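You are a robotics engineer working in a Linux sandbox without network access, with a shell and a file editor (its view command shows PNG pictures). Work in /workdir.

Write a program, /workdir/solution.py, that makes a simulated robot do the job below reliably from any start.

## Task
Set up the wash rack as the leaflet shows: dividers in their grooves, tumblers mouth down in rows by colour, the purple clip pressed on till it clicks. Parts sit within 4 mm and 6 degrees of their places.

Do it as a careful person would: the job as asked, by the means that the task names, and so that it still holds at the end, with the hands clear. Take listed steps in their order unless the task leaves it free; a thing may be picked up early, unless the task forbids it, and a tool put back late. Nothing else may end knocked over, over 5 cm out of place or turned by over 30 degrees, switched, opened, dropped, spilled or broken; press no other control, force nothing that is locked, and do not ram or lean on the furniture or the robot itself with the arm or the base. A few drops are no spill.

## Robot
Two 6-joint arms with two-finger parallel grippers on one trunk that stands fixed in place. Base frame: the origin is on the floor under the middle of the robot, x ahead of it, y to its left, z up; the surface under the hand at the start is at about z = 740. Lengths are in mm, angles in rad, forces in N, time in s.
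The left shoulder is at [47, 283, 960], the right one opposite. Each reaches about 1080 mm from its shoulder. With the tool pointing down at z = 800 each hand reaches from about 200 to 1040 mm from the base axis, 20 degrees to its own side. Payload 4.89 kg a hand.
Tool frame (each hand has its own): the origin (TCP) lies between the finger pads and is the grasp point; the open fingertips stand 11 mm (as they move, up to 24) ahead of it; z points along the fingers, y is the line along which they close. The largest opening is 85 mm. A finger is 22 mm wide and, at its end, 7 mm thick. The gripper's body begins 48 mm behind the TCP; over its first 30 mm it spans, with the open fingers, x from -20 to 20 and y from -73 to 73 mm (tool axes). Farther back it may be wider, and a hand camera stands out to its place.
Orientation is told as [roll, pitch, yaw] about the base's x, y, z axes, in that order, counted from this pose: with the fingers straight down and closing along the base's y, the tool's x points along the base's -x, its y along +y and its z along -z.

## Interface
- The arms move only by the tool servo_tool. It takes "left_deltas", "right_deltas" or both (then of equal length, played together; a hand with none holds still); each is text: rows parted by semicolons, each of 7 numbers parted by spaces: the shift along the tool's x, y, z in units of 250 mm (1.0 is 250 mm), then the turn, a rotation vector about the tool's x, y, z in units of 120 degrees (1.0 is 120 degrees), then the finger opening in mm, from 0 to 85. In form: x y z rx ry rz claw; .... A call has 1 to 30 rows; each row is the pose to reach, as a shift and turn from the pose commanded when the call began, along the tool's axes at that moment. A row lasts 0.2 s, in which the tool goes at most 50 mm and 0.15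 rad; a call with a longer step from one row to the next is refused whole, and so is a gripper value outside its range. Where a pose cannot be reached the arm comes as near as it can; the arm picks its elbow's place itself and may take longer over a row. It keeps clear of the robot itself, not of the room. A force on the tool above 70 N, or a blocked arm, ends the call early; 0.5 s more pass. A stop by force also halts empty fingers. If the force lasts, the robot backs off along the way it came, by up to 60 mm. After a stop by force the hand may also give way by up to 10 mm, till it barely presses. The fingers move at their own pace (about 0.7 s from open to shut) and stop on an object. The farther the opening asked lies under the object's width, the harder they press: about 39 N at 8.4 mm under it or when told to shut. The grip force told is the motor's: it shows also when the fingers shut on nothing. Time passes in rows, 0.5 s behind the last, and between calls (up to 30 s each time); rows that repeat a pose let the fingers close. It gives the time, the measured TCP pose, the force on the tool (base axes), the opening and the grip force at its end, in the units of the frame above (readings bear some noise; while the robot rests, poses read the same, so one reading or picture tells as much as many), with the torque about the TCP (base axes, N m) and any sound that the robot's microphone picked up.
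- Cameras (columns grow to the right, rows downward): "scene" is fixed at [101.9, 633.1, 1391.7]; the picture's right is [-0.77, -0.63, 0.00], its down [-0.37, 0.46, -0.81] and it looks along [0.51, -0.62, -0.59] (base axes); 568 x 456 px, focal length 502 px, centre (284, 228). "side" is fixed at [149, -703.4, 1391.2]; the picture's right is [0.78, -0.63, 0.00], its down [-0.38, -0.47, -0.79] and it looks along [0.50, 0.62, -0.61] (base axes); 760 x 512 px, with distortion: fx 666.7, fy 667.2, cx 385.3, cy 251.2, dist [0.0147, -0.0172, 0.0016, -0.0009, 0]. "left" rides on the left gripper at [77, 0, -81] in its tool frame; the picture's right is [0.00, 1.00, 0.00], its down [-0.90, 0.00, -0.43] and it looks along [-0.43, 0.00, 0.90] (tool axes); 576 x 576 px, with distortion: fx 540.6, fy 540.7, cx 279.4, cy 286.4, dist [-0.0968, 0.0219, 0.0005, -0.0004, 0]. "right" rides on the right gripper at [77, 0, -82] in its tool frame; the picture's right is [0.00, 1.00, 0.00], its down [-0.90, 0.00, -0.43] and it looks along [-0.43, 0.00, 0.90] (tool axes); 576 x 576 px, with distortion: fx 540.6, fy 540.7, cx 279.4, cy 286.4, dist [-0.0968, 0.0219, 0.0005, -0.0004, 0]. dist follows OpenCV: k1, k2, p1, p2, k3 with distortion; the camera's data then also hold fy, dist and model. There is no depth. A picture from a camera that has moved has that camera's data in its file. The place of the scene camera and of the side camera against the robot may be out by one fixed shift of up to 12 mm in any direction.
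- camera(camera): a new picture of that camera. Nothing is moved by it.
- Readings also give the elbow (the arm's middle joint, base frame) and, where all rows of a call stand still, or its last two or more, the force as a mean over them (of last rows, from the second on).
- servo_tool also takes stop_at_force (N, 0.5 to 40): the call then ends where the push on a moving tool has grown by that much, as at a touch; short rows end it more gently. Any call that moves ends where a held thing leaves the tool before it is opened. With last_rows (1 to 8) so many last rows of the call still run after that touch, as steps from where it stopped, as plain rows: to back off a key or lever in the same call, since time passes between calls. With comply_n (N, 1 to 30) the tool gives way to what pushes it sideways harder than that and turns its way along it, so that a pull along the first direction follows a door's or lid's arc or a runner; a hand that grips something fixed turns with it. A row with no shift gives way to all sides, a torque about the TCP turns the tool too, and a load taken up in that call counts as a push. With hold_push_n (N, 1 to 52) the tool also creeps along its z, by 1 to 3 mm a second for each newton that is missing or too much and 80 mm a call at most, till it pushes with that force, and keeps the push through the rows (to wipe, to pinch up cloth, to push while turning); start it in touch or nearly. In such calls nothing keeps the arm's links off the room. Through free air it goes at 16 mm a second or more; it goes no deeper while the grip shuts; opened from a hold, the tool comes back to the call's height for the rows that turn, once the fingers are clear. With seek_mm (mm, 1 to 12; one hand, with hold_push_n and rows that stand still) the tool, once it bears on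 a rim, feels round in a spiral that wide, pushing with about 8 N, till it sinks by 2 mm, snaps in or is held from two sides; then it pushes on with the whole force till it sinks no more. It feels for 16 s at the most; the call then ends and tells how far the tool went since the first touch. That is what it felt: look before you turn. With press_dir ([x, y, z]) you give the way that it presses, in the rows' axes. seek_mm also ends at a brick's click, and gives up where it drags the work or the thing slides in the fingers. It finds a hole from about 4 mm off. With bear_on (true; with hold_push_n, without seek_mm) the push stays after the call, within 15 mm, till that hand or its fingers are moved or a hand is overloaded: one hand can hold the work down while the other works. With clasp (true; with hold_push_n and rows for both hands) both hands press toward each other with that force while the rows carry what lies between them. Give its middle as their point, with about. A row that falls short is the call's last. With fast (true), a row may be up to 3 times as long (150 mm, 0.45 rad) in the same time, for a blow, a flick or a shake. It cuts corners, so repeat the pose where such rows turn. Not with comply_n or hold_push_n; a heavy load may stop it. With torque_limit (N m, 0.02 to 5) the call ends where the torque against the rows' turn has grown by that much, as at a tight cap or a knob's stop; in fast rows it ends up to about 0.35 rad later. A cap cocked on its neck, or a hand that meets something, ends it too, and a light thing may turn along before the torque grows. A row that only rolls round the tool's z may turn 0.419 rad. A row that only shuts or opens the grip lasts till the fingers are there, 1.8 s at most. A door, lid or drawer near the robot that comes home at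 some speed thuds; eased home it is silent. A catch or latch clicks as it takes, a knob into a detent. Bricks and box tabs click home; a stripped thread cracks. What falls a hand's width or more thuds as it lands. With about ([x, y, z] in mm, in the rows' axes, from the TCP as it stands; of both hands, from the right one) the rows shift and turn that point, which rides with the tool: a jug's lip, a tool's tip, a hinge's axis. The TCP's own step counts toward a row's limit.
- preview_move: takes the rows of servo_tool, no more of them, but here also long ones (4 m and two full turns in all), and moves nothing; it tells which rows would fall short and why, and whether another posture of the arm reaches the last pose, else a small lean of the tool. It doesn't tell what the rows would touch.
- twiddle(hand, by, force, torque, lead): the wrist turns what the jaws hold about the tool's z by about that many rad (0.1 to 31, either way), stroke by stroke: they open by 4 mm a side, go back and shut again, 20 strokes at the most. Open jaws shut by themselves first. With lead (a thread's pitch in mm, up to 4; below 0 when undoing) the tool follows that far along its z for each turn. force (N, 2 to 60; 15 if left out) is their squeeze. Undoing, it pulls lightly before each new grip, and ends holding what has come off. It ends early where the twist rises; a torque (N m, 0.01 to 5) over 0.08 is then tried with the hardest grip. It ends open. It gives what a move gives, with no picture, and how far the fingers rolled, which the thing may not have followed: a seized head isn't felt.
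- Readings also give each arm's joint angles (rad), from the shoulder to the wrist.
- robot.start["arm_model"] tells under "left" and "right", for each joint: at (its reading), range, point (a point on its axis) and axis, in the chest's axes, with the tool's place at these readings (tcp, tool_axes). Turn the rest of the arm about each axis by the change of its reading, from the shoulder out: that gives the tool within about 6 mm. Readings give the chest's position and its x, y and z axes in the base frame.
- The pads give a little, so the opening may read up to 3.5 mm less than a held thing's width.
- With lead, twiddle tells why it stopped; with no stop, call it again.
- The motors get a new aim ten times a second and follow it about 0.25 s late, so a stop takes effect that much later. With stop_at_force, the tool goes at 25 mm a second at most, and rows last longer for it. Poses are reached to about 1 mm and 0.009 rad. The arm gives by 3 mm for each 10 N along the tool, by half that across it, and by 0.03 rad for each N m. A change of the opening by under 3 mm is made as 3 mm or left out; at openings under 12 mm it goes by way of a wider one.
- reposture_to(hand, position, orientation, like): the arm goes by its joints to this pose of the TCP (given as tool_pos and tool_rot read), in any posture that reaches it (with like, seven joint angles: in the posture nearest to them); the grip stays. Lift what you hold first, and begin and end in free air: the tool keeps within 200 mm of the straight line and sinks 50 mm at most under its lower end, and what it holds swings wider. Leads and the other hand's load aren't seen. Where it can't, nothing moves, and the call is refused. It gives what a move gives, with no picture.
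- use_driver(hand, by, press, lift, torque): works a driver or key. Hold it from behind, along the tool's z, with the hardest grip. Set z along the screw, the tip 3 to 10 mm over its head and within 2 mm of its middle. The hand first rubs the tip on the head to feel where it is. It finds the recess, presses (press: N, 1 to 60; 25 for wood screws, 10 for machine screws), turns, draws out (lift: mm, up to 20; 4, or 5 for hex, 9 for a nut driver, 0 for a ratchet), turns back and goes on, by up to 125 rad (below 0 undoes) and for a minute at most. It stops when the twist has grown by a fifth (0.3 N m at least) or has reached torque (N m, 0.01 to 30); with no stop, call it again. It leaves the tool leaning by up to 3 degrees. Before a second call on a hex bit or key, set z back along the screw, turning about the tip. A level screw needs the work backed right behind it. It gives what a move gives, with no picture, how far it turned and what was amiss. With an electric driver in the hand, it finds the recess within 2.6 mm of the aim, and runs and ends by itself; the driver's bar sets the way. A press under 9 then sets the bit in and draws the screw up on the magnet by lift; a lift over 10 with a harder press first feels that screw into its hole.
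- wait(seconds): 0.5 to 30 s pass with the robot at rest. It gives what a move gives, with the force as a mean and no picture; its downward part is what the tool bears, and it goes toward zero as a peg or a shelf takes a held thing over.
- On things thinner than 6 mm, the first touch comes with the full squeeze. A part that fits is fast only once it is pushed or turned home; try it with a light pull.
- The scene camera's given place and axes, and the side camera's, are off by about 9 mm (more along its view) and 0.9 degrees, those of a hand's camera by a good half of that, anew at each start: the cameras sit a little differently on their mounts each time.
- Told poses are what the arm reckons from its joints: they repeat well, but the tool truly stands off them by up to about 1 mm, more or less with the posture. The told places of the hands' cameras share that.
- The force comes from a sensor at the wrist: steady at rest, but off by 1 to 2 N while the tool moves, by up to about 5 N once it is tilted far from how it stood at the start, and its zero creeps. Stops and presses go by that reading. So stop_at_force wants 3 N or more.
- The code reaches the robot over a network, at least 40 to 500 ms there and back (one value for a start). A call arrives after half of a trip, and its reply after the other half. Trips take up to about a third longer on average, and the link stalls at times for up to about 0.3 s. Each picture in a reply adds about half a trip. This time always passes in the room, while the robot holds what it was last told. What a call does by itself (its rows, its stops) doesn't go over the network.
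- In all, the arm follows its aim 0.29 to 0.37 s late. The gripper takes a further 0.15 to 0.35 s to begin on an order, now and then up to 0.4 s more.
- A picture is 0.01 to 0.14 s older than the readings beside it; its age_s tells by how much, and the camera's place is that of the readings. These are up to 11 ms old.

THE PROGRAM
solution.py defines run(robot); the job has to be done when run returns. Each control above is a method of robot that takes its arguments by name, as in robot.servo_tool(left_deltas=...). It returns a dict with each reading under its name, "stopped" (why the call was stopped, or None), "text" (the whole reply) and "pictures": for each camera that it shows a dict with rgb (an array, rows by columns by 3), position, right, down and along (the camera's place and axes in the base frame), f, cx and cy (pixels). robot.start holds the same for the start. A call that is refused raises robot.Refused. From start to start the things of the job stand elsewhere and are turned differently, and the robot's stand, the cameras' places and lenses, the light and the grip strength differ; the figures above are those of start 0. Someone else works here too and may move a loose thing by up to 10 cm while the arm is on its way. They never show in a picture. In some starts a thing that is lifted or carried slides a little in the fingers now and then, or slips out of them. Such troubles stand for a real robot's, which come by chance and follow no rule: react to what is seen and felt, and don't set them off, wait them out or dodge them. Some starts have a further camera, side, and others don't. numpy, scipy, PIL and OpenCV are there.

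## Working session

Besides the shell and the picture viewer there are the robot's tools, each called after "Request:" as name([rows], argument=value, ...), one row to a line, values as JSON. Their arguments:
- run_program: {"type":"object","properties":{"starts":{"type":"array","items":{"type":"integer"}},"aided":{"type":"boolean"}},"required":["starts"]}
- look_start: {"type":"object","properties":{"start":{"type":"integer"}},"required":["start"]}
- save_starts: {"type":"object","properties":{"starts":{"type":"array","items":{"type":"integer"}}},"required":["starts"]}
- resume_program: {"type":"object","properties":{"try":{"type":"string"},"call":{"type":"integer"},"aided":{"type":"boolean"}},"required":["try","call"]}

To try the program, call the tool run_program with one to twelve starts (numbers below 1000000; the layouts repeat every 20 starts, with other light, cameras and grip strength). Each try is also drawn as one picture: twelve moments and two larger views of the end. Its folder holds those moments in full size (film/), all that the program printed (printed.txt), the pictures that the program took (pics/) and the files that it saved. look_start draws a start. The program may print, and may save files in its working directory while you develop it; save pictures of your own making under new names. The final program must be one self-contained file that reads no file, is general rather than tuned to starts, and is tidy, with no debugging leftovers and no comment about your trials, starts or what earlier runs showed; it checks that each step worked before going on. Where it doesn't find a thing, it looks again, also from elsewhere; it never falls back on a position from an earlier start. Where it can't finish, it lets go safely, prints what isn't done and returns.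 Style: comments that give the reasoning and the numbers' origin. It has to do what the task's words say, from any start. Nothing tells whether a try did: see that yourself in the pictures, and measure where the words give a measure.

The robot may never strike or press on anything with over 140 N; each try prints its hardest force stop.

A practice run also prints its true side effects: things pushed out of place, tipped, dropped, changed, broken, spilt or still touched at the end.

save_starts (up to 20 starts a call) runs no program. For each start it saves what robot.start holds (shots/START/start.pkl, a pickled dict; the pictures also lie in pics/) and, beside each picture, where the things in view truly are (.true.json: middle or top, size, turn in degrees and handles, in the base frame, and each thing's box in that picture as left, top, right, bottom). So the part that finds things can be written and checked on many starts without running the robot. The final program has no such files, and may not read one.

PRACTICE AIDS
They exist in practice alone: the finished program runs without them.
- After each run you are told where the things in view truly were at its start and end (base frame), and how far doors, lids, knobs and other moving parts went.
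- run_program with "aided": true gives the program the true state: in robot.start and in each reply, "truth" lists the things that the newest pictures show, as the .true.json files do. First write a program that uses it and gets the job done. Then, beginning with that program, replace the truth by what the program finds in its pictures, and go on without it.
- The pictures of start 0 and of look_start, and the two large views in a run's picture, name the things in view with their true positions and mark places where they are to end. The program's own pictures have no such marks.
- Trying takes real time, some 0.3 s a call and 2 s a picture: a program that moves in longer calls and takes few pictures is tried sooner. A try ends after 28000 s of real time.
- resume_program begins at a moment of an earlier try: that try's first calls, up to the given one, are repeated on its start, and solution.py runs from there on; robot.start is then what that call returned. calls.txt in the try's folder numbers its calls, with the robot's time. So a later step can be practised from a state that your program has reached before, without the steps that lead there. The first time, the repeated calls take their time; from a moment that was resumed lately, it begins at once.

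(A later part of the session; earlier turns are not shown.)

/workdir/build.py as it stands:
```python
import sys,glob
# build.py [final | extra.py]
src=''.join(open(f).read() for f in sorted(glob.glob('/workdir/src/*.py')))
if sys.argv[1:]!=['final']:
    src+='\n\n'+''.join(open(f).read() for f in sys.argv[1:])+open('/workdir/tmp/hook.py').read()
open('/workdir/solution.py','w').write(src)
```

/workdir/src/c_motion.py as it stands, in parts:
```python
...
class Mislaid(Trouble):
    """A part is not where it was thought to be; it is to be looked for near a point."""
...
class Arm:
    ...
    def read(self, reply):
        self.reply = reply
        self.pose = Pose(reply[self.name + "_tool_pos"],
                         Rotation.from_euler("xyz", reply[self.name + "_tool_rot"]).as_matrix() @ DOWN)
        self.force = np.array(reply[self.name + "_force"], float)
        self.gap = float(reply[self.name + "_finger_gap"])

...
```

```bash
KINDS = {"blue": Divider, "yellow": Divider, "purple": Clip, "red": Tumbler, "green": Tumbler, "orange": Tumbler}


class Place:
    """Where a part of a colour belongs in the rack's frame, and how far beside that it is to go in."""

    def __init__(self, colour, pose, entry=(0, 0, 0)):
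        self.colour, self.pose, self.entry = colour, pose, np.array(entry, float)


CLIP_PLACE = Place("purple", Pose((RACK_HALF - RACK_WALL / 2, 0, RACK_HEIGHT)))
PLACES = [*(Place("blue", Pose((0, y, RACK_FLOOR))) for y in (-GROOVE, GROOVE)),
          *(Place("yellow", Pose((x, 0, RACK_FLOOR), turn(EZ, np.pi / 2))) for x in (-GROOVE, GROOVE)),
          CLIP_PLACE,
          *(Place(colour, Pose((x, y, RACK_FLOOR)), (-1.8 * (x > 0 and y == 0), 0, 0))
            for colour, x in (("red", -CELL), ("green", 0), ("orange", CELL)) for y in (-CELL, 0, CELL))]


class Scene:
    """What is known of the things on the table, and the ways of finding out."""

    def __init__(self, robot):
        self.left, self.right = Arm(robot, "left"), Arm(robot, "right")
        self.rack = None
        self.loose, self.seated, self.slots, self.footing = [], {}, [], []

    def use(self, arm):
        """Takes the other arm out of the way."""
        other = self.right if arm is self.left else self.left
        if other.pose.gap_to(other.rest)[0] > 30:
            other.travel(other.rest)
        return arm

    def arms_for(self, colour, point):
        """Both arms, first the one on whose side a point is; over the rack, the one that works with this colour."""
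        aside = point[1] - self.rack.p[1] + (-170 if KINDS[colour] is Tumbler else 170)
        return (self.left, self.right) if aside > 0 else (self.right, self.left)

    def parts(self):
        for place, part in self.seated.items():
            part.pose = self.rack * place.pose
        return self.loose + list(self.seated.values())

    def blocks(self, but=None):
        return (rack_blocks(self.rack) + [block for slot in self.slots for block in stand_blocks(slot)]
                + [part.block() for part in self.parts() if part is not but])

    def in_rack(self, point, margin=0):
        return np.abs(self.rack.inv()(point)[:2]).max() < RACK_HALF + margin

    def look_at(self, arm, spot, distance, swing=0.0):
        """A picture of a spot from above, or None where the arm cannot get there."""
        pose = arm.viewpoint(spot, distance, arm.heading_to(spot) + swing)
        if pose is None:
            return None
        self.use(arm).travel(pose, None if arm.part else 85)
        return arm.look()

    def survey(self):
        """Finds the rack, calibrates both cameras on it and notes what stands on either side of it."""
        for arm, y in ((self.right, -330), (self.left, 60)):
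            arm.neutral = None
            self.use(arm).travel(Pose((560, y, 1220), DOWN), 85)
            view = arm.look()
            arm.neutral, arm.fix = view.neutral, match_fingers([view])[0]
        view.correct(arm.fix)
        for spot in ((700, 0), (650, 200), (650, -200), (850, 0), (550, 0)):
            rough, _ = find_rack(view, arm.table, view.on_level(view.centre, arm.table)[0], 230, True)
            view = self.look_at(arm, rough(30 * EZ), 400)
            self.rack, agree = find_rack(view, arm.table, rough.p, 90, True) if view else (None, 0)
            dbg('rack', rough.p, agree)
            if agree > 0.6:
                break
            view = self.look_at(arm, np.array([*spot, arm.table]), 520)
        else:
            raise Trouble("the rack was not found")
        scores = nub_scores(self.rack, self.calibrate(self.left))
        dbg('nubs', scores)
        if np.diff(np.sort(scores))[-1] < 0.5:
            raise Trouble("the rack's white nubs were not found")
        self.rack = self.rack * spins(4)[scores.argmax()]
        self.calibrate(self.right)
        for colour, aside in (("red", -300), ("blue", 330)):
            self.take_stock(colour, self.rack.p + aside * EY)
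        self.footing = [self.rack([x, y, 0]) for x in (-RACK_HALF, RACK_HALF) for y in (-RACK_HALF, RACK_HALF)]
        self.footing += [part.pose.p for part in self.loose]

    def calibrate(self, arm):
        heading, views = self.use(arm).heading_to(self.rack.p), {}
        for distance, yaw in ((350, 0), (330, 1.4), (220, 0.5), (330, -1.4)):
            arm.travel(arm.viewpoint(self.rack(30 * EZ), distance, heading + yaw))
            views[distance, yaw] = arm.look(anchored=False)
        views = [views[key] for key in sorted(views)]
        found = calibrate(views, self.rack)
        if found is None:
            raise Trouble(f"the {arm.name} camera could not be calibrated on the rack")
        arm.fix, self.rack = found
        arm.table = self.rack.p[2]
        dbg('cal', arm.name, arm.fix, self.rack.p)
        return views

    def renew_rack(self, arm, view, radius=0):
        """Fits the rack to a picture, if need be anywhere within a radius; tells whether that worked."""
        prior = Pose([*self.rack.p[:2], arm.table], self.rack.R)
        rack, agree = fit_rack(prior, view)
        if agree < 0.8 and radius:
            rack, agree = max((rack, agree), find_rack(view, arm.table, prior.p, radius), key=lambda fit: fit[1])
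        dbg('rack', radius, prior.inv()(rack.p), np.degrees(np.arctan2(rack.R[1, 0], rack.R[0, 0])).round(2), round(agree, 2))
        if agree > 0.6:
            self.rack = facing_like(rack, prior)
        return agree > 0.6 and self.rack.gap_to(prior)[0] < (25 if radius else 4)

    def see_rack(self, arm):
        """Looks at the rack from above and renews its pose; gives the picture."""
        for distance, swing in ((330, 0), (430, 0), (330, 0), (400, 0.8), (400, -0.8), (330, 0)):
            view = self.look_at(arm, self.rack(30 * EZ), distance, swing)
            if view and self.renew_rack(arm, view, 130):
                return view
        raise Trouble("the rack was not found")

    def take_stock(self, colour, spot):
        """Looks over a spot and renews the list of loose parts of that colour's kind there."""
        kind, arm = KINDS[colour], self.arms_for(colour, spot)[0]
        view = self.look_at(arm, spot, 480)
        if view is None:
            return
        unseen = []
        for part in [part for part in self.loose if isinstance(part, kind)]:
            if not (part.standing and kind is not Clip):
                if fit_part(part, part.pose, [view], [2, 2, 1, 0, 0, 0], (4, 2))[1] > 0.3:
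                    blank_out(view, part.colour, [part])
                    continue
            self.loose.remove(part)
            if view.shows(view.project(part.pose(part.probe))).mean() < 0.8:
                unseen.append(part)
        found = []
        for colour in [colour for colour in KINDS if KINDS[colour] is kind and kind is not Clip]:
            finder, level = (standing_tumblers, 0) if kind is Tumbler else (standing_dividers, STAND_FLOOR)
            found += [(kind(colour, pose), agree) for pose, agree in finder(kind(colour), view, arm.table + level)
                      if not self.in_rack(pose.p, 15) and np.linalg.norm(pose.p - self.rack.p) < 650]
        dbg('stock', [(p.colour, p.centre[:2].round().tolist(), round(float(a), 2)) for p, a in found], len(unseen))
        for part in [part for part, _ in sorted(found, key=lambda fit: -fit[1])] + unseen:
            if self.missing(part.colour) and all(np.linalg.norm(part.centre - other.centre) > 35 for other in self.parts()):
                part.standing = part.standing or part not in unseen
                self.loose.append(part)
        if kind is Divider:
            self.note_slots([part.pose for part, _ in found])

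    def note_slots(self, poses):
        for pose in poses:
            self.slots = [slot for slot in self.slots if slot.gap_to(pose)[0] > 30] + [pose]

    def missing(self, colour):
        return sum(place.colour == colour for place in PLACES) > sum(part.colour == colour for part in self.parts())

    def hunt(self, colour, near=None):
        """Finds a part that is not on the list, in whatever attitude: first near a point, then all over the table."""
        part, level = KINDS[colour](colour), np.array([1, 1, 0])
        side = -1 if isinstance(part, Tumbler) else 1
        spots = [] if near is None else [(near * level + self.rack.p[2] * EZ, 0)]
        spots += [(self.rack.p + (x, side * y, 0), swing) for x, swing in ((-60, 0), (30, 1), (-120, -1))
                  for y in (280, 500, 0, -280, -500)]
        for spot, swing in spots:
            view = self.look_at(self.arms_for(colour, spot)[0], spot, 450, swing)
            if view is None:
                continue
            blank_out(view, colour, self.parts())
            patches = [view.on_level(uv.mean(0), spot[2] + 30)[0] for uv in blobs(view, colour, part.least_area)]
            dbg('hunt', colour, spot, [p.round() for p in patches])
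            for point in [point for point in patches if np.linalg.norm(point - spot) < 280][:2]:
                if self.locate(part, point):
                    return part
        raise Trouble(f"a {colour} {part.name} is nowhere to be seen")

    def locate(self, part, point):
        """Looks at a point from three sides for a part's pose; puts the part on the list if it is there."""
        arm, views = self.arms_for(part.colour, point)[0], []
        for swing in (-1.1, 0, 1.1):
            yaw = arm.heading_to(point) + swing
            pose = arm.eye_pose(point, part.view_distance, hand_axes(yaw, 0.2))
            if not arm.reaches(pose):
                pose = arm.viewpoint(point, part.view_distance, yaw)
            if pose:
                self.use(arm).travel(arm.lifted(pose)[0], 85)
                views.append(arm.look())
                blank_out(views[-1], part.colour, self.parts())
        part.pose, agree = search_pose(part, views, point) if len(views) > 1 else (None, 0)
        dbg('locate', part.pose and (part.centre, part.pose.R[2], part.pose.R[:, 0]), agree)
        if agree < 0.45:
            return False
        if part.pose.R[2, 2] > np.cos(0.07):
            part.pose = part.turned(part.pose, Rotation.align_vectors(part.pose.R[2], EZ)[0].as_matrix())
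        self.loose.append(part)
        return True

    def free_spots(self, part):
        """Bare spots of the table near a part: they lie between things that were seen standing on it."""
        table = self.rack.p[2]
        if (part.pose(part.points)[:, 2]).min() < table + 4:
            self.footing.append(part.centre)
        hull = cv2.convexHull(np.float32(self.footing)[:, :2].copy())
        grid = part.centre * [1, 1, 0] + [(x, y, table) for x in range(-300, 301, 20) for y in range(-400, 401, 20)]
        room = np.min([block.distance(grid) for block in self.blocks(part)], axis=0)
        spots = []
        for spot in sorted(grid[room > np.ptp(part.points[:, 2]) / 2 + 20], key=lambda spot: np.linalg.norm(spot - part.centre)):
            if (cv2.pointPolygonTest(hull, tuple(spot[:2]), True) > -1 and spot[0] < self.rack.p[0] + 60
                    and not self.in_rack(spot) and all(np.linalg.norm(spot - other) > 70 for other in spots)):
                spots.append(spot)
        return spots[:6]


class Job(Scene):
    def __init__(self, robot):
        super().__init__(robot)
        self.clicked, self.mislaid = False, None

    def next_step(self):
        """The first thing that is still to be done, as a method and its arguments; None when all is done."""
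        if not self.footing:
            return (self.survey,)
        for place in PLACES:
            if place not in self.seated:
                return self.fill, place
            if place is CLIP_PLACE and not self.clicked:
                return (self.press_clip,)
        return None

    def recover(self, trouble):
        """Sets back what a hand still holds, and forgets what is no longer known."""
        if isinstance(trouble, Mislaid):
            self.mislaid = trouble
            self.loose = [part for part in self.loose if part is not trouble.part]
            self.seated = {place: part for place, part in self.seated.items() if part is not trouble.part}
        for arm in (self.left, self.right):
            if arm.part:
                part = arm.part
                try:
                    self.set_down(arm, part.pose)
                except Trouble:
                    pass
                self.recover(Mislaid(part, arm.pose.p, "was set back"))

    def fill(self, place):
        """Brings a part to a place, or one step nearer to that."""
        kind = KINDS[place.colour]
        if self.mislaid:
            colour, near, self.mislaid = self.mislaid.part.colour, self.mislaid.near, None
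            if self.adopt(self.hunt(colour, near)):
                return
        wanted = [part.centre for part in self.loose if part.colour == place.colour and part.standing]
        if wanted:
            self.take_stock(place.colour, np.mean(wanted, 0) * [1, 1, 0] + self.rack.p[2] * EZ)
        for colour in KINDS:
            while KINDS[colour] is kind and self.missing(colour):
                if self.adopt(self.hunt(colour)):
                    return
        for part in self.loose:
            if isinstance(part, kind) and not part.upright and kind is not Divider:
                return self.stand_up(part)
        plans = [(plan[0] + 3 * rank + part.standing * 100, arm, part, *plan[1:])
                 for part in self.loose if part.colour == place.colour
                 for rank, arm in enumerate(self.arms_for(part.colour, part.centre))
                 for plan in [Planner(arm, self.blocks(part)).carry(part, part.pose, self.goals(part, place))] if plan]
        if not plans:
            raise Trouble(f"there is no way to bring a {place.colour} {kind.name} to its place")
        cost, arm, part, grasp, goal = min(plans, key=lambda plan: plan[0])
        dbg('plan', part.colour, round(cost, 2), arm.name, (part.pose * grasp.pose).R[:, 2], (goal * grasp.pose).R[:, 2], grasp.pose.p, grasp.opening)
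        goal = self.rack.inv() * goal
        self.take(arm, part, grasp)
        self.insert(arm, place, goal)
        self.seated[place] = part
        self.inspect(arm)

    def goals(self, part, place):
        return [(self.rack * place.pose * spin).shifted(part.proud * EZ) for spin in part.symmetry]

    def adopt(self, part):
        """Counts a part that was found sitting in a place of its own as seated there."""
        for place in PLACES:
            if place.colour == part.colour and place not in self.seated:
                offset = (self.rack * place.pose).inv() * part.pose
                turned = min(offset.gap_to(spin)[1] for spin in part.symmetry) * (len(part.symmetry) == 2)
                if (np.hypot(*offset.p[:2]) < 2.5 and -3 < offset.p[2] < 2.5 + part.proud
                        and offset.R[2, 2] > np.cos(0.07) and turned < 0.07):
                    self.loose.remove(part)
                    self.seated[place] = part
                    return True
        return False

    def stand_up(self, part):
        """Stands a fallen part on a bare spot; where no grasp allows that, lays it down the right way round first."""
        spots = self.free_spots(part)
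        for arm in self.arms_for(part.colour, part.centre):
            planner = Planner(arm, self.blocks(part))
            goals = [part.resting(spot + 1.5 * EZ, spin.R) for spot in spots for spin in spins(12)]
            plan = planner.carry(part, part.pose, goals)
            if plan is None:
                lying = [part.resting(spot + 1.5 * EZ, spin.R @ part.lying) for spot in spots[:3] for spin in spins(8)]
                plan = planner.carry(part, part.pose, [pose for pose in lying if planner.carry(part, pose, goals)])
            if plan:
                cost, grasp, goal = plan
                dbg('stand up', round(cost, 2), (part.pose * grasp.pose).R[:, 2], (goal * grasp.pose).R[:, 2], goal.p, goal.R[2])
                self.take(arm, part, grasp)
                self.set_down(arm, goal.shifted(-1.5 * EZ))
                raise Mislaid(part, goal.p, "was put right")
        raise Trouble(f"there is no way to stand the {part.colour} {part.name} up")

    def take(self, arm, part, grasp):
        """Makes sure of a part's pose from just above it, grips it and lifts it clear."""
        target = part.pose * grasp.pose
        eye, keep = target.shifted(60 * way_in(target)), None
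        if isinstance(part, Divider) and part.upright:
            axes = hand_axes(np.arctan2(-target.R[1, 0], -target.R[0, 0]), -0.26)
            high = Pose(part.centre + 45 * unit(target.R[:, 0] * [1, 1, 0]) + 275 * EZ - axes @ MOUNT.p, axes)
            eye, keep = high if arm.reaches(high) else eye, above(40)
        self.use(arm).travel(eye, grasp.opening)
        spreads = [10, 10, 1, 0, 0, 100 * (len(part.symmetry) == 2)] if part.upright else [3, 3, 1, 0, 0, 20]
        pose, agree = fit_part(part, part.pose, [arm.look()], spreads, (6, 3, 1.5), keep)
        dbg('aim', pose.p - part.pose.p, round(agree, 2))
        if agree < 0.45:
            raise Mislaid(part, part.centre, "is not where it was")
        part.pose, target = pose, pose * grasp.pose
        arm.settle(target.shifted(40 * way_in(target)))
        if arm.feel(target, 5) and arm.pose.gap_to(target)[0] > 2.5:
            arm.move(target.shifted(60 * way_in(target)), step=15)
            raise Mislaid(part, part.centre, "could not be reached round")
        arm.grip(0)
        if not -3.6 < arm.gap - grasp.width < 3:
            arm.grip(grasp.opening)
            arm.move(target.shifted(60 * way_in(target)), step=15)
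            raise Mislaid(part, part.centre, "was not between the fingers")
        miss = arm.pose.inv() * target
        miss = Pose(miss.p * [1, 0, 1], turn(EY, Rotation.from_matrix(miss.R).as_rotvec()[1]))
        arm.part, arm.grasp, arm.held = part, grasp, miss * grasp.pose.inv()
        self.loose.remove(part)
        arm.move(*arm.lifted(arm.pose), step=12)

    def set_down(self, arm, pose):
        """Lowers the held part until it bears on something at about this pose, and lets go."""
        target = pose * arm.held.inv()
        arm.travel(target.shifted(25 * EZ))
        arm.feel(target.shifted(-2 * EZ), 4, 3)
        arm.release()

    def insert(self, arm, place, goal):
        """Carries the held part over its place (goal, in the rack's frame), feels it in and lets go."""
        part = arm.part

        def at(height, aside=np.zeros(3)):
            return self.rack * goal.shifted(aside + height * EZ) * arm.held.inv()
        arm.travel(*arm.lifted(at(0)))
        view = arm.look()
        if isinstance(part, Tumbler):
            seen, agree = fit_part(part, view.tool * arm.held, [view], [6, 0.5, 6, 10, 150, 10], axes=view.tool.R)
            seen = view.tool.inv() * seen
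            dbg('in hand', seen.p - arm.held.p, np.degrees(Rotation.from_matrix(seen.R @ arm.held.R.T).as_rotvec()), round(agree, 2))
            if agree < 0.5:
                raise Trouble(f"the {part.colour} tumbler has shifted in the hand")
            arm.held = seen
        if not self.renew_rack(arm, view):
            self.see_rack(arm)
            if not arm.reaches(at(0), at(100)):
                raise Trouble("the rack has been moved out of this grasp's reach")
            arm.travel(*arm.lifted(at(0)))
        for shift in part.shifts:
            aside = place.entry + goal.R @ shift
            if arm.pose.p[2] > at(part.hover + 3).p[2]:
                arm.feel(at(part.hover, aside), 5)
            arm.settle(at(part.hover, aside))
            if aside.any() and isinstance(part, Tumbler) and not arm.feel(at(25, aside), 5):
                aside = np.zeros(3)
            arm.feel(at(-2, aside), part.force)
            left = arm.pose.p[2] - at(0).p[2]
            if part.slack < left < part.entered:
                arm.feel(at(-2, aside), 16)
                left = arm.pose.p[2] - at(0).p[2]
            dbg('seat', shift, (self.rack.inv()(arm.pose.p) - self.rack.inv()(at(0).p)))
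            if left < part.slack:
                return arm.release()
            arm.move(at(part.hover, aside), step=12)
        raise Trouble(f"the {part.colour} {part.name} does not go in")

    def inspect(self, arm):
        """Checks the seated parts of the latest kind from above."""
        view = self.see_rack(arm)
        latest = self.parts()[-1]
        for part in reversed([part for part in self.seated.values() if type(part) is type(latest)]):
            top = above(part.points[:, 2].max() - 13)
            spreads = [5, 5, 0.5 if isinstance(part, Tumbler) else 3, 0, 0, 0]
            pose, agree = fit_part(part, part.pose, [view], spreads, (5, 3, 2), top, self.rack.R)
            offset = self.rack.R.T @ (pose.p - part.pose.p)
            dbg('placed' if part is latest else '  earlier', part.colour, offset, round(agree, 2))
            if agree < (0.5 if part is latest else 0.25) or np.hypot(*offset[:2]) > 3 or offset[2] > 3.5 + part.proud:
                raise Mislaid(part, part.centre, "does not sit in its place")

    def press_clip(self):
        """Presses the clip home with the shut fingertips and listens for the click."""
        clip = self.seated[CLIP_PLACE]
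        top, options = self.rack(CLIP_PLACE.pose(CLIP_HALF * EZ)), []
        for rank, arm in enumerate((self.left, self.right)):
            planner, out = Planner(arm, self.blocks(clip)), unit((top - arm.base) * [1, 1, 0])
            for lean, spin in itertools.product(np.radians([0, 8, 16, 24, 32]), spins(4)):
                axes = turn(np.cross(out, EZ), lean) @ self.rack.R @ spin.R @ DOWN
                edge = axes[:, :2] @ (np.array([11, 7]) * np.clip(-8 * axes[2, :2], -1, 1))
                pose = Pose(top - edge - tip_reach(0) * axes[:, 2], axes)
                options.append((planner.strain(pose, 0, 0) + 3 * rank + 0.3 * abs(axes[:, 0] @ self.rack.R[:, 0]), arm, pose))
        strain, arm, pose = min(options, key=lambda option: option[0])
        if strain == np.inf:
            raise Trouble("the clip is out of reach")
        self.use(arm).travel(pose.shifted(25 * EZ), 0)
        arm.settle(pose.shifted(20 * EZ))
        touched = arm.feel(pose.shifted(-3 * EZ), 5, 3)
        heard = arm.reply["text"]
        dbg('touch', touched, arm.pose.p - pose.p)
        for force in (36, 50):
            if touched and "snap" not in heard:
                arm.play([arm.pose] * 8, hold_push_n=force, press_dir=(-arm.pose.R[2]).tolist())
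                heard += arm.reply["text"]
                dbg('pressed', arm.pose.p - pose.p)
        arm.move(pose.shifted(40 * EZ), step=15)
        self.inspect(arm)
        if "snap" not in heard:
            raise Trouble("the clip has not clicked")
        self.clicked = True


def run(robot):
    job, tries = Job(robot), collections.Counter()
    while (step := job.next_step()) and tries[step] < 8:
        tries[step] += 1
        try:
            step[0](*step[1:])
        except (Trouble, robot.Refused) as trouble:
            print("Trying again:", trouble)
            dbg('TROUBLE', trouble)
            job.recover(trouble)
    for arm in (job.left, job.right):
        arm.travel(arm.rest, 85)
    undone = [f"{place.colour} {KINDS[place.colour].name}" for place in PLACES if place not in job.seated]
    undone += [] if job.clicked else ["the clip's click"]
    print("Not done: " + ", ".join(undone) if undone else "The rack is set up.")
E
python - <<'E'
s=open('/workdir/src/a_head.py').read()
s=s.replace('import copy\n','import collections\nimport copy\n')
s=s.replace('''        self.colour, self.pose = colour, pose
''','''        self.colour, self.pose, self.standing = colour, pose, False
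''')
s=s.replace('''    symmetry, lookalikes = spins(24), [np.eye(3), turn(EX, np.pi)]
''','''    symmetry, lookalikes = spins(24), [np.eye(3), turn(EX, np.pi)]
    hover, entered, slack, force, proud = 86, 0, 12, 4, 0
    shifts = [(0, 0, 0), (2.5, 0, 0), (-2.5, 0, 0), (0, 2.5, 0), (0, -2.5, 0)]
''')
s=s.replace('''    symmetry, lookalikes = spins(2), [np.eye(3), turn(EX, np.pi)]
''','''    symmetry, lookalikes = spins(2), [np.eye(3), turn(EX, np.pi)]
    hover, entered, slack, force, proud = 68, 44, 9, 6, 0
    shifts = [(x, 0, 0) for x in (0, 2.5, -2.5, 5, -5)]
''')
s=s.replace('''    symmetry = spins(2)
''','''    symmetry = spins(2)
    hover, entered, slack, force, proud = 27, 0, 6, 8, 5
    shifts = [(0, 0, 0), (2, 0, 0), (-2, 0, 0), (0, 3.5, 0), (0, -3.5, 0)]
''')
open('/workdir/src/a_head.py','w').write(s)
E
cat > tmp/t15.py <<'E'
from lib import *
def dbg(*a): print('   #',*a)
class Rb: start={'chest position':[0,0,960],'arm_model':{'left':{'point':[[60,420,0]]},'right':{'point':[[60,-420,0]]}},**{h+k:v for h in('left','right') for k,v in (('_tool_pos',[600,0,1000]),('_tool_rot',[0,0,0]),('_force',[0,0,0]),('_finger_gap',85))}}
out={}
if not os.path.exists('lay.pkl'):
  for s in range(20):
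    V=pickle.load(open(rundir(s,7 if s<10 else 8)+'/views.pkl','rb'))
    vs=[View(V[i][1],gap=85) for i in range(3)]
    for v in vs: v.correct(match_fingers([v])[0])
    vr,vl,vc=vs
    r,a=find_rack(vc,740,(720,20),220,True); r=Pose([*r.p[:2],740],r.R); sc=nub_scores(fit_rack(r,vc,height_free=True)[0],[vc]); r=r*spins(4)[sc.argmax()]
    parts=[(c,p) for c in('blue','yellow') for p,_ in standing_dividers(Divider(c),vl,746.5)[:2]]+[(c,p) for c in('red','green','orange') for p,_ in standing_tumblers(Tumbler(c),vr,740)[:3]]
    b=blobs(vl,'purple',100); cl=vl.on_level(b[0].mean(0),750)[0]
    out[s]=((r.p,r.R),[(c,p.p,p.R) for c,p in parts],cl); print(s,r.p.round(),round(yawof(r)),round(a,2),sc.round(1),len(parts),cl.round())
  pickle.dump(out,open('lay.pkl','wb'))
LAY=pickle.load(open('lay.pkl','rb'))
def mkjob(s):
    r,parts,cl=LAY[s]; J=Job(Rb); J.rack=Pose(*r); J.loose=[KINDS[c](c,Pose(p,R)) for c,p,R in parts]
    J.note_slots([p.pose for p in J.loose if isinstance(p,Divider)])
    J.footing=[J.rack([x,y,0]) for x in(-109,109) for y in(-109,109)]+[p.pose.p for p in J.loose]
    return J,cl
if __name__=='__main__':
  for s in range(20):
    J,cl=mkjob(s); C=Clip('purple'); C.pose=C.resting(np.array([*cl[:2],740]),np.eye(3)); J.loose.append(C); t=time.time(); o=[]
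    for place in PLACES:
        pl=[(plan[0]+3*k,arm,part,*plan[1:]) for part in J.loose if part.colour==place.colour for k,arm in enumerate(J.arms_for(part.colour,part.centre)) for plan in [Planner(arm,J.blocks(part)).carry(part,part.pose,J.goals(part,place))] if plan]
        if not pl: o.append('XX'); continue
        c,arm,part,g,goal=min(pl,key=lambda p:p[0]); J.loose.remove(part); J.seated[place]=part
        o.append(f"{c:.1f}{arm.name[0]}{np.degrees(np.arccos(-(goal*g.pose).R[2,2])):.0f}"+('e' if isinstance(part,Clip) and g.width>30 else '')+(f'@{g.pose.p[0]:.0f}' if isinstance(part,Divider) and abs(g.pose.p[0])>8 else ''))
    print(s,J.rack.p[:2].round(),' '.join(o),round(time.time()-t))
E
cd tmp; python t15.py
```

```text
0 [629.  22. 740.] -51 0.97 [ 0.   0.  -0.   0.7] 13 [526. 269. 750.]
1 [709.   9. 740.] -118 0.89 [0.  0.  0.6 0.1] 12 [579. 229. 750.]
2 [657. -55. 740.] -12 0.82 [ 0.  -0.   0.   0.7] 11 [532. 182. 750.]
3 [756.  45. 740.] 36 0.95 [ 0.2  0.  -0.   0.1] 13 [571. 275. 750.]
4 [745.  52. 740.] -40 0.92 [ 0.1  0.1 -0.   0.2] 13 [613. 387. 750.]
5 [652.  99. 740.] -49 0.96 [ 0.1 -0.  -0.   0.7] 13 [487. 392. 750.]
6 [838.  69. 740.] 106 0.93 [ 0.1  0.6 -0.1  0. ] 13 [667. 366. 750.]
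7 [805.  77. 740.] -9 0.93 [ 0.  -0.   0.1  0.4] 13 [679. 337. 750.]
8 [714. 102. 740.] 6 0.92 [ 0.4  0.  -0.  -0. ] 13 [555. 269. 750.]
9 [726. -85. 740.] 5 0.82 [ 0.2 -0.  -0.  -0. ] 13 [531. 261. 750.]
10 [782.  31. 740.] -21 0.78 [ 0.  -0.1 -0.   0.5] 13 [603. 325. 750.]
11 [724.  65. 740.] 12 0.93 [ 0.3  0.  -0.   0. ] 13 [632. 248. 750.]
12 [678. -35. 740.] 157 0.96 [0.  0.7 0.  0.2] 13 [477. 257. 750.]
13 [692. -79. 740.] 59 0.86 [ 0. -0. -0.  0.] 12 [523. 141. 750.]
14 [674.  97. 740.] 109 0.9 [ 0.1  0.7 -0.   0. ] 13 [585. 318. 750.]
15 [650. -42. 740.] 166 0.46 [-0.1  0.2  0.   0.1] 10 [489. 168. 750.]
16 [684. 153. 740.] 5 0.85 [0.2 0.  0.1 0.1] 13 [548. 401. 750.]
17 [717. -47. 740.] 65 0.96 [ 0.6 -0.   0.   0.1] 13 [604. 190. 750.]
18 [661.   9. 740.] 0 0.95 [ 0.7 -0.   0.   0. ] 13 [512. 161. 750.]
19 [ 706. -117.  740.] -162 0.97 [0.  0.  0.3 0. ] 11 [523. 212. 750.]
0 [629.  22.] 0.3l0 0.5l0 0.3l0 0.8l0 0.9l0 1.6r0 1.6r0 1.7r0 1.7r0 1.6r10 1.7r0 1.8r0 1.9r0 2.4r0 17
1 [709.   9.] 0.5l0 0.6l0 0.3l0 XX 0.7l0 1.6r0 1.7r0 1.7r0 1.3r0 1.2r10 1.4r0 1.7r0 1.7r0 2.1r0 14
2 [657. -55.] 0.3l0 0.4l0 0.4l0 XX 0.9l0 1.6r0 1.7r0 XX 1.4r0 1.3r0 0.5r0 1.7r0 1.7r0 2.0r10 11
3 [756.  45.] 0.4l0 0.6l0 0.3l0 1.2l0 0.8l0 1.6r0 1.7r0 1.9r0 1.6r0 1.6r10 1.9r0 1.8r10 1.9r10 2.5r10 15
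4 [745.  52.] 0.3l0 0.5l0 0.4l0 0.9l0 0.9l0 1.7r0 1.7r0 1.7r0 1.7r0 1.6r10 1.9r10 1.8r0 1.8r0 2.5r10 14
5 [652.  99.] 0.4l0 0.6l0 0.4l0 0.9l0 0.8l0 1.7r0 1.6r0 1.7r0 1.7r0 1.6r10 1.7r0 1.8r0 1.9r0 2.4r0 20
6 [838.  69.] 0.4l0 0.6l0 0.3l0 0.8l0 0.7l0 2.3r20 1.7r10 1.6r0 3.1r28 1.6r10 1.8r0 4.1r28 3.5r20 2.4r10 11
7 [805.  77.] 0.3l0 0.5l0 0.4l0 0.9l0 4.0l38 1.7r0 1.8r0 2.0r10 1.6r0 1.6r10 2.4r20 1.9r10 2.5r20 4.0r28 14
8 [714. 102.] 0.3l0 0.5l0 0.4l0 1.2l0 0.9l0 1.6r0 1.7r0 1.7r0 1.6r0 1.6r10 1.8r0 1.7r0 1.9r10 2.5r10 17
9 [726. -85.] 0.3l0 0.5l0 0.3l0 0.8l0 1.4l15 1.6r0 1.7r0 1.8r0 1.6r0 1.6r10 1.9r0 1.7r0 1.7r0 2.5r10 18
10 [782.  31.] 0.3l0 0.5l0 0.5l0 1.0l0 4.1r15 1.7r0 1.7r0 1.7r0 1.7r0 1.6r10 1.9r10 1.7r0 2.0r10 2.8r20 16
11 [724.  65.] 0.3l0 0.5l0 0.3l0 1.1l0 0.9l0 1.6r0 1.7r0 1.8r0 1.6r0 1.6r10 1.8r0 1.7r0 1.7r0 2.5r10 16
12 [678. -35.] 0.3l0 0.5l0 0.5l0 1.0l0 1.0l0 1.7r0 1.7r0 1.7r0 1.7r0 1.5r10 1.7r0 1.7r0 1.8r0 2.5rnan 18
13 [692. -79.] 0.5l0 0.7l0 0.2l0 1.4l0 0.7l0 1.7r0 1.7r0 1.7r0 1.7r0 1.5r10 1.8r0 1.7r0 1.7r0 XX 15
14 [674.  97.] 0.4l0 0.6l0 0.3l0 0.7l0 0.8l0 1.6r0 1.6r0 1.6r0 1.7r0 1.6r10 1.7r0 2.0r10 1.9r0 2.4r10 19
15 [650. -42.] 0.3l0 0.4l0 0.4l0 XX 0.9l0 1.7r0 1.7r0 XX 1.3r0 1.1r10 0.5r0 1.7r0 1.7r0 XX 11
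16 [684. 153.] 0.3l0 0.5l0 0.4l0 1.3l0 0.9l0 1.6r0 1.7r0 1.7r0 1.6r0 1.6r10 2.0r10 1.7r0 1.9r10 2.8r20 20
17 [717. -47.] 0.5l0 0.7l0 0.2l0 0.7l0 0.7l0 1.7r0 1.7r0 1.7r0 1.7r0 1.6r10 1.8r0 1.7r0 1.8r0 2.4r10 14
18 [661.   9.] 0.3l0 0.5l0 0.4l0 1.2l0 0.9l0 1.6r0 1.7r0 1.7r0 1.6r0 1.6r10 1.8r0 1.7r0 1.7r0 2.4r10 18
19 [ 706. -117.] 0.4l0 0.4l0 0.3l0 XX 0.8l0 1.7r0 1.7r0 XX 1.5r10 1.2r10 0.6r0 1.6r0 1.7r0 2.2r0 12/workdir/tmp/t15.py:29: RuntimeWarning: invalid value encountered in arccos
  o.append(f"{c:.1f}{arm.name[0]}{np.degrees(np.arccos(-(goal*g.pose).R[2,2])):.0f}"+('e' if isinstance(part,Clip) and g.width>30 else '')+(f'@{g.pose.p[0]:.0f}' if isinstance(part,Divider) and abs(g.pose.p[0])>8 else ''))
```

```bash
cd /workdir; python - <<'E'
s=open('src/d_job.py').read()
s=s.replace('''            self.mislaid = trouble
''','''            self.mislaid = trouble.part.colour, trouble.near
''')
s=s.replace('''            colour, near, self.mislaid = self.mislaid.part.colour, self.mislaid.near, None
''','''            (colour, near), self.mislaid = self.mislaid, None
''')
s=s.replace('''                raise Mislaid(part, goal.p, "was put right")
''','''                self.mislaid = part.colour, goal.p
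                return
''')
open('src/d_job.py','w').write(s)
E
python build.py; cat > tmp/s.sh <<'E'
#!/bin/bash
# s.sh run start : the dbg lines of a try
grep "#\|Error\|heard" /workdir/runs/$(printf %03d $1)_start$2/trace.txt | sed 's/^ *# //' | cut -c1-${3:-170}
E
chmod +x tmp/s.sh
```

```text
(no output)
```

Request:
run_program(starts=[21,22,25,26])

```text
start 21: the program ran to its end; ended at 713 s after 352 calls; force stops 0; side effects: none; picture: runs/013_start21/film.png
truly, at the start (base frame, mm): 
truly, at the end (base frame, mm): wash rack middle [712.0, 12.0, 774.0], turned -28.0 degrees; divider middle [681.0, 28.0, 771.0], turned 62.0 degrees; divider middle [696.0, -20.0, 771.0], turned -28.0 degrees; divider middle [743.0, -5.0, 771.0], turned 62.0 degrees; divider middle [728.0, 42.0, 771.0], turned -28.0 degrees; tumbler middle [745.0, 73.0, 789.0], turned -22.0 degrees; tumbler middle [807.0, 42.0, 789.0], turned -78.0 degrees; tumbler middle [683.0, 106.0, 789.0], turned 22.0 degrees; tumbler middle [713.0, 12.0, 789.0], turned -93.0 degrees; tumbler middle [650.0, 46.0, 789.0], turned -36.0 degrees; tumbler middle [774.0, -21.0, 789.0], turned -146.0 degrees; tumbler middle [680.0, -49.0, 789.0], turned -14.0 degrees; tumbler middle [742.0, -82.0, 789.0], turned -58.0 degrees; tumbler middle [617.0, -17.0, 789.0], turned -27.0 degrees; rack clip middle [663.0, -82.0, 802.0], turned 153.0 degrees
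The rack is set up.

start 22: the program ran to its end; ended at 470 s after 240 calls; force stops 0; side effects: none; picture: runs/013_start22/film.png
truly, at the start (base frame, mm): 
truly, at the end (base frame, mm): 
Trying again: the rack's white nubs were not found
Trying again: the clip has not clicked
Trying again: the clip has not clicked
Trying again: the clip has not clicked
Trying again: the clip has not clicked
Trying again: the clip has not clicked
Trying again: the clip has not clicked
Trying again: the clip has not clicked
Trying again: the clip has not clicked
Not done: red tumbler, red tumbler, red tumbler, green tumbler, green tumbler, green tumbler, orange tumbler, orange tumbler, orange tumbler, the clip's click

start 25: the program ran to its end; ended at 692 s after 376 calls; force stops 0; side effects: none; picture: runs/013_start25/film.png
truly, at the start (base frame, mm): 
truly, at the end (base frame, mm): wash rack middle [655.0, 99.0, 774.0], turned 41.0 degrees; divider middle [629.0, 76.0, 771.0], turned -49.0 degrees; divider middle [678.0, 73.0, 771.0], turned 41.0 degrees; divider middle [681.0, 122.0, 771.0], turned -49.0 degrees; divider middle [632.0, 126.0, 771.0], turned 41.0 degrees; tumbler middle [556.0, 106.0, 789.0], turned -79.0 degrees; tumbler middle [661.0, 198.0, 789.0], turned 9.0 degrees; tumbler middle [609.0, 153.0, 789.0], turned -13.0 degrees; tumbler middle [707.0, 146.0, 789.0], turned -99.0 degrees; tumbler middle [602.0, 54.0, 789.0], turned -69.0 degrees; tumbler middle [655.0, 99.0, 789.0], turned -83.0 degrees; tumbler middle [648.0, 0.0, 789.0], turned -140.0 degrees; tumbler middle [701.0, 47.0, 789.0], turned -161.0 degrees; tumbler middle [755.0, 94.0, 789.0], turned -50.0 degrees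; rack clip middle [725.0, 20.0, 802.0], turned -139.0 degrees; divider holder middle [665.0, 412.0, 751.0], turned -116.0 degrees
Trying again: the rack's white nubs were not found
Trying again: the rack's white nubs were not found
Trying again: the purple clip is not where it was
Trying again: the red tumbler slipped out of the hand
The rack is set up.

start 26: the program ran to its end; ended at 464 s after 231 calls; force stops 0; side effects: none; picture: runs/013_start26/film.png
truly, at the start (base frame, mm): 
truly, at the end (base frame, mm): 
Trying again: the clip has not clicked
Trying again: the clip has not clicked
Trying again: the clip has not clicked
Trying again: the clip has not clicked
Trying again: the clip has not clicked
Trying again: the clip has not clicked
Trying again: the clip has not clicked
Trying again: the clip has not clicked
Not done: red tumbler, red tumbler, red tumbler, green tumbler, green tumbler, green tumbler, orange tumbler, orange tumbler, orange tumbler, the clip's click
```

```bash
cd /workdir; tmp/s.sh 13 22 | head -90
```

```text
rack [647.64 -48.54 736.95] 0.765
cal left [  2.57   3.94   4.8   -1.3  -10.49   5.78] [654.01 -54.37 739.77]
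nubs [-0.15  0.14  0.86  0.87]
TROUBLE the rack's white nubs were not found
rack [647.76 -48.3  736.87] 0.83
cal left [  2.67   4.03   4.74  -0.93 -10.99   6.86] [654.12 -54.43 739.78]
nubs [-0.38 -0.18  1.31  0.31]
cal right [ 1.08 -6.02 -2.    9.58 -3.4  -0.72] [653.52 -54.41 739.65]
stock [('red', [565.0, -400.0], 1.0), ('red', [662.0, -401.0], 1.0), ('red', [499.0, -504.0], 1.0), ('green', [525.0, -264.0], 1.0), ('green', [655.0, -258.0], 1.0), ('gr
stock [('blue', [685.0, 289.0], 0.99), ('blue', [711.0, 193.0], 0.93), ('yellow', [698.0, 241.0], 0.9), ('yellow', [724.0, 145.0], 0.63)] 0
stock [('blue', [712.0, 193.0], 0.98), ('blue', [685.0, 289.0], 0.98), ('yellow', [699.0, 241.0], 0.98), ('yellow', [724.0, 145.0], 0.69)] 0
plan blue 100.46 left [ 0.  0. -1.] [ 0.  0. -1.] [ 0.    0.   46.16] 28
aim [-0.05 -0.18 -0.13] 0.89
rack 0 [-5.9   0.39  0.  ] -101.83 0.84
rack 130 [ 5.44 -0.45  0.  ] 78.15 0.73
seat (0, 0, 0) [-0.33  0.54 -0.43]
rack 130 [-0.2  -0.07  0.  ] -101.83 0.86
placed blue [-0.98  0.74 -0.94] 0.91
stock [('blue', [712.0, 193.0], 0.98), ('yellow', [699.0, 241.0], 0.99), ('yellow', [725.0, 145.0], 0.87)] 0
plan blue 100.69 left [ 0.  0. -1.] [ 0.  0. -1.] [ 0.    0.   46.16] 28
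aim [ 0.45 -0.29 -0.16] 0.9
rack 0 [0.66 0.23 0.  ] -101.81 0.75
seat (0, 0, 0) [ 0.4   0.27 -0.46]
rack 130 [-0.5  -0.27  0.  ] -101.83 0.84
placed blue [ 0.3   0.84 -1.17] 0.89
  earlier blue [-1.01  0.65 -0.74] 0.89
stock [('yellow', [699.0, 241.0], 0.99), ('yellow', [725.0, 145.0], 0.91)] 0
plan yellow 100.25 left [ 0.  0. -1.] [ 0.  0. -1.] [ 0.    0.   46.16] 28
aim [-0.3  -0.21 -0.2 ] 0.97
rack 0 [ 0.04 -0.26  0.  ] -101.83 0.88
seat (0, 0, 0) [ 0.74  0.28 -0.3 ]
rack 130 [-0.3   0.26  0.  ] -101.84 0.84
placed yellow [ 0.32 -0.15  0.37] 0.95
  earlier blue [ 0.6   1.24 -1.76] 0.86
  earlier blue [-0.51  0.63 -0.6 ] 0.81
stock [('yellow', [726.0, 145.0], 0.97)] 0
plan yellow 100.73 left [ 0.  0. -1.] [ 0.  0. -1.] [ 0.    0.   46.16] 28
aim [-0.27 -0.6  -0.09] 0.99
rack 0 [ 0.34 -5.87  0.  ] -101.87 0.7
rack 130 [-0.43  5.85  0.  ] 78.17 0.84
seat (0, 0, 0) [-0.03 -0.03 -0.39]
rack 130 [-0.07 -0.15  0.  ] -101.85 0.81
placed yellow [-0.32 -0.17 -0.9 ] 0.95
  earlier yellow [ 0.38  0.35 -0.51] 0.94
  earlier blue [ 0.52  1.23 -2.13] 0.79
  earlier blue [-0.19  0.99 -2.67] 0.79
hunt purple [593.38 226.56 739.78] [array([522., 188., 770.])]
locate (array([524.45, 186.6 , 759.33]), array([0.01, 0.01, 1.  ]), array([-0.86, -0.52,  0.01])) 0.8142361111111112
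plan purple 0.6 left [ 0. -0. -1.] [ 0.  0. -1.] [ 0.    0.   18.07] 35
aim [0.53 0.35 0.41] 0.71
rack 0 [0.63 0.89 0.  ] -101.77 0.75
seat (0, 0, 0) [-0.05 -0.21 -1.14]
rack 130 [-0.67 -0.31  0.  ] -101.84 0.9
placed purple [-0.45 -0.27  2.39] 1.0
touch True [0.39 0.37 0.32]
pressed [0.39 0.27 0.12]
pressed [0.49 0.07 0.02]
rack 130 [-0.06 -0.69  0.  ] -101.82 0.83
placed purple [-0.5  -0.13  2.42] 1.0
TROUBLE the clip has not clicked
touch True [-0.38  0.17  0.52]
pressed [-0.38 -0.03  0.32]
pressed [-0.18 -0.13  0.22]
rack 130 [0.29 0.49 0.  ] -101.82 0.83
placed purple [-0.39  0.18  2.29] 0.97
TROUBLE the clip has not clicked
touch True [ 0.21 -0.05  0.62]
pressed [ 0.21 -0.25  0.42]
pressed [ 0.31 -0.25  0.32]
rack 130 [-0.04  0.1   0.  ] -101.82 0.83
placed purple [-0.38  0.36  2.34] 1.0
TROUBLE the clip has not clicked
touch True [-0.1   0.13  0.42]
pressed [-0.1   0.13  0.22]
pressed [ 0.1  -0.07  0.12]
rack 130 [0.07 0.22 0.  ] -101.8 0.86
placed purple [-0.29  0.6   2.47] 0.99
TROUBLE the clip has not clicked
touch True [ 0.07 -0.35  0.32]
pressed [ 0.07 -0.45  0.12]
pressed [ 0.17 -0.45  0.02]
rack 130 [0.22 0.07 0.  ] -101.8 0.86
placed purple [-0.39  0.73  2.66] 0.97
TROUBLE the clip has not clicked
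touch True [ 0.24 -0.01  0.42]
pressed [ 0.14 -0.21  0.12]
pressed [ 0.34 -0.31  0.02]
rack 130 [-0.08 -0.    0.  ] -101.79 0.87
placed purple [-0.38  0.98  2.55] 0.99
TROUBLE the clip has not clicked
```

View /workdir/runs/013_start25/film.png

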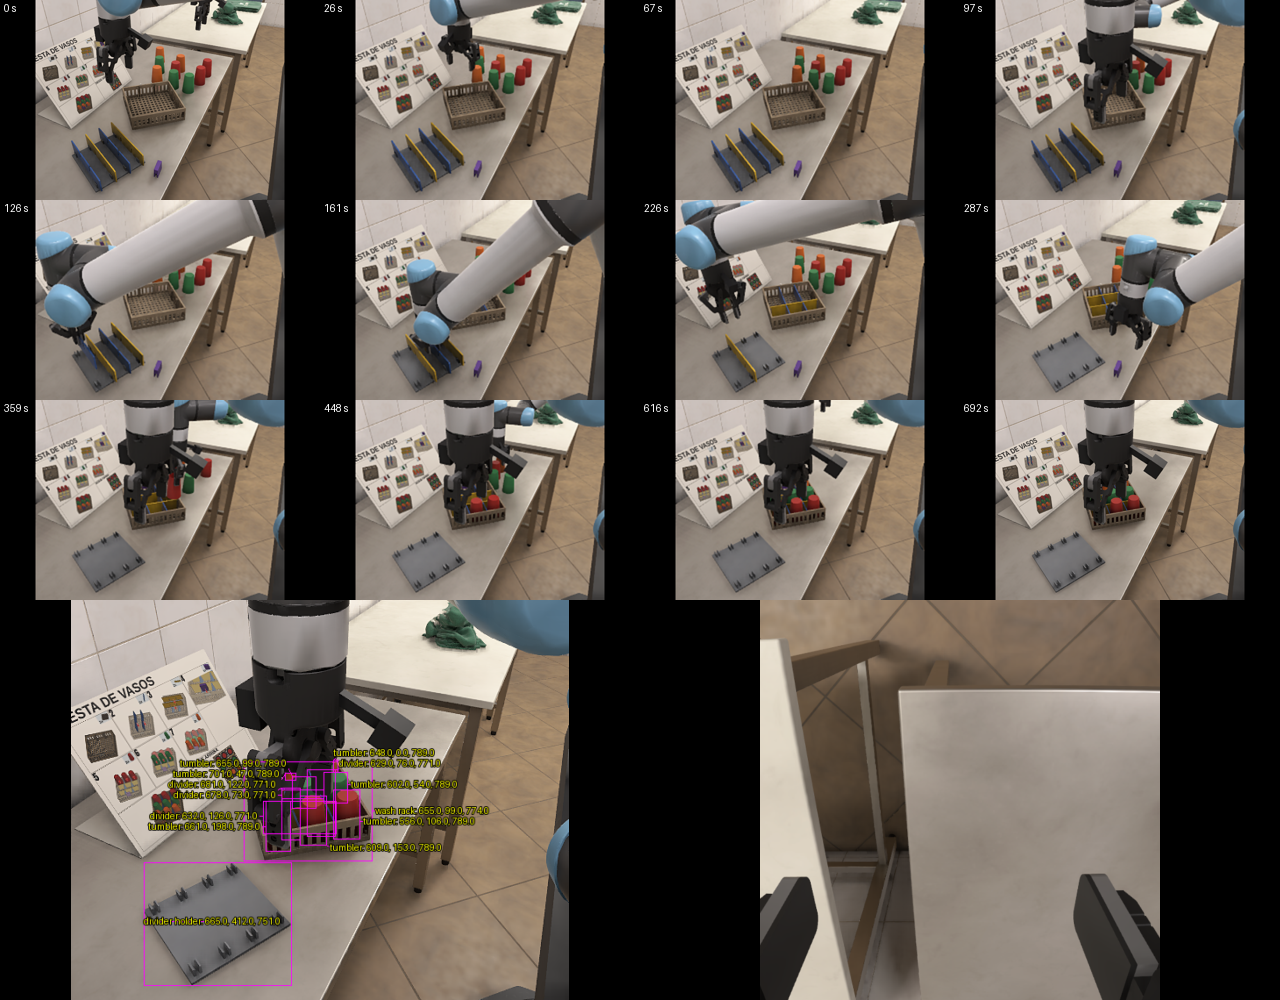

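```bash
cd /workdir; grep -n "plan purple" -A34 runs/013_start22/trace.txt | cut -c1-230; for s in 21 25 26; do echo; tmp/s.sh 13 $s 200| grep -A14 "plan purple" | grep "seat\|touch\|press\|heard\|placed pur\|TROU" | head; done
```

```text
191:   # plan purple 0.6 left [ 0. -0. -1.] [ 0.  0. -1.] [ 0.    0.   18.07] 35
192-143 285.6 servo l [523.8, 187.0, 837.1] [-0.005, -0.002, -1.024] F [0.3, -0.2, -0.3] gap 34.8 0.0  
193-144 PIC 42 left
194-   # aim [0.53 0.35 0.41] 0.71
195-145 287.3 servo l [525.4, 186.5, 817.5] [0.003, 0.005, -1.012] F [0.3, -0.1, 0.2] gap 34.8 0.1  
196-146 290.0 servo l [525.5, 186.8, 778.3] [-0.003, 0.0, -1.004] F [-0.2, -0.2, 1.1] gap 34.8 0.0 {'stop_at_force': 5} 
197-147 292.1 servo l [525.5, 186.8, 778.4] [-0.003, 0.0, -1.004] F [0.0, -0.3, 1.0] gap 13.6 38.6  
198-148 295.1 servo l [524.4, 187.0, 882.1] [-0.003, 0.0, -1.004] F [-0.2, -0.4, -1.4] gap 13.6 38.8  
199-149 299.0 servo l [631.4, -157.8, 883.2] [0.0, 0.0, -0.217] F [0.5, 0.0, -0.4] gap 13.6 38.9  
200-150 PIC 43 left
201-   # rack 0 [0.63 0.89 0.  ] -101.77 0.75
202-151 302.1 servo l [632.5, -157.8, 852.3] [0.0, 0.0, -0.199] F [0.5, -1.1, 0.0] gap 13.6 38.9 {'stop_at_force': 5} 
203-152 303.4 servo l [633.5, -158.4, 851.9] [0.0, 0.0, -0.208] F [0.3, -0.2, -0.3] gap 13.6 38.8  
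204-153 304.6 servo l [632.7, -157.8, 852.2] [0.0, 0.0, -0.208] F [0.9, -0.2, 0.4] gap 13.6 39.1  
205-154 306.9 servo l [632.7, -158.0, 824.3] [0.0, 0.0, -0.199] F [-0.8, -0.4, 1.2] gap 13.6 38.3 {'stop_at_force': 8} 
206-   # seat (0, 0, 0) [-0.05 -0.21 -1.14]
207-155 308.8 servo l [632.7, -158.0, 824.3] [0.0, 0.0, -0.199] F [-0.3, 0.1, 0.6] gap 24.4 0.0  
208-156 310.6 servo l [632.7, -158.3, 868.6] [0.0, 0.0, -0.199] F [-0.2, -0.6, -0.5] gap 24.8 0.0  
209-157 312.9 servo l [597.4, -22.9, 986.6] [-0.002, -0.002, -0.497] F [0.6, -0.6, 0.5] gap 85.2 0.0  
210-158 PIC 44 left
211-   # rack 130 [-0.67 -0.31  0.  ] -101.84 0.9
212-   # placed purple [-0.45 -0.27  2.39] 1.0
213-159 315.7 servo l [631.5, -156.7, 868.5] [0.002, -0.002, -0.204] F [0.2, 0.5, -0.3] gap 0.0 27.8  
214-160 317.0 servo l [632.8, -157.5, 864.3] [0.002, -0.002, -0.206] F [0.3, 0.1, 0.1] gap 0.0 28.3  
215-161 318.2 servo l [632.0, -157.2, 864.2] [0.002, -0.002, -0.206] F [0.1, 0.2, 0.6] gap 0.0 27.8  
216-162 321.0 servo l [632.6, -156.9, 844.3] [-0.007, 0.0, -0.215] F [-0.4, 0.0, 1.1] gap 0.0 27.7 {'stop_at_force': 5} ["stopped in row 9 (left hand): the force on the tool changed by as much as was asked; the commanded pose now 
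217-   # touch True [0.39 0.37 0.32]
218-163 323.5 servo l [632.6, -157.0, 844.1] [-0.007, -0.004, -0.215] F [-7.5, 6.8, 36.0] gap 0.0 28.9 {'hold_push_n': 36, 'press_dir': [-0.0, 0.006999942833473392, 0.9999755001000415]} 
219-   # pressed [0.39 0.27 0.12]
220-164 326.0 servo l [632.7, -157.2, 844.0] [-0.009, -0.007, -0.215] F [-7.6, 7.7, 50.5] gap 0.0 29.0 {'hold_push_n': 50, 'press_dir': [0.003999989333341867, 0.006999886834005391, 0.9999675003067072]} 
221-   # pressed [0.49 0.07 0.02]
222-165 327.9 servo l [631.7, -157.3, 857.8] [0.002, 0.009, -0.204] F [0.2, -1.0, 0.3] gap 0.0 28.0  
223-166 329.6 servo l [632.3, -157.4, 884.0] [0.0, 0.0, -0.204] F [0.1, -1.1, -0.3] gap 0.0 28.4  
224-167 331.9 servo l [597.0, -23.2, 986.5] [0.007, 0.005, -0.497] F [0.5, -0.7, -0.6] gap 84.8 0.0  
225-168 PIC 45 left

seat (0, 0, 0) [ 0.29  0.05 -2.2 ]
placed purple [0.27 0.11 2.58] 0.84
touch True [-0.13  0.16  1.88]
168 340.1 servo l [662.2, -81.8, 843.7] [0.003, 0.0, -0.487] F [-8.0, 6.0, 36.0] gap 0.0 18.2 {'hold_push_n': 36, 'press_dir': [-0.003999989333341867, -0.001999982666698933, 0.9999900000273333]} ['hea
pressed [-0.63  0.06  0.28]
placed purple [-0.16 -0.89  2.21] 0.84

TROUBLE the purple clip is not where it was
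seat (0, 0, 0) [ 0.25 -0.28 -2.  ]
placed purple [-0.43 -0.41  2.73] 0.91
touch True [0.08 0.14 1.86]
185 328.3 servo l [724.9, 19.8, 843.8] [-0.004, 0.0, 0.717] F [-7.3, 4.1, 35.7] gap 0.0 13.8 {'hold_push_n': 36, 'press_dir': [-0.0029999955000020247, -0.0029999820000323994, 0.999991000027]} ['heard:
pressed [ 0.28 -0.16  0.56]
placed purple [-0.97 -0.49  2.15] 0.91

seat (0, 0, 0) [ 0.15  0.14 -2.37]
placed purple [-0.64  0.1   2.5 ] 1.0
touch True [ 0.15 -0.35  0.04]
pressed [ 0.15 -0.55 -0.96]
pressed [ 0.35 -0.75 -1.26]
placed purple [-0.63  0.24  2.57] 1.0
TROUBLE the clip has not clicked
touch True [ 0.49 -0.46 -0.06]
pressed [ 0.69 -0.86 -0.86]
```

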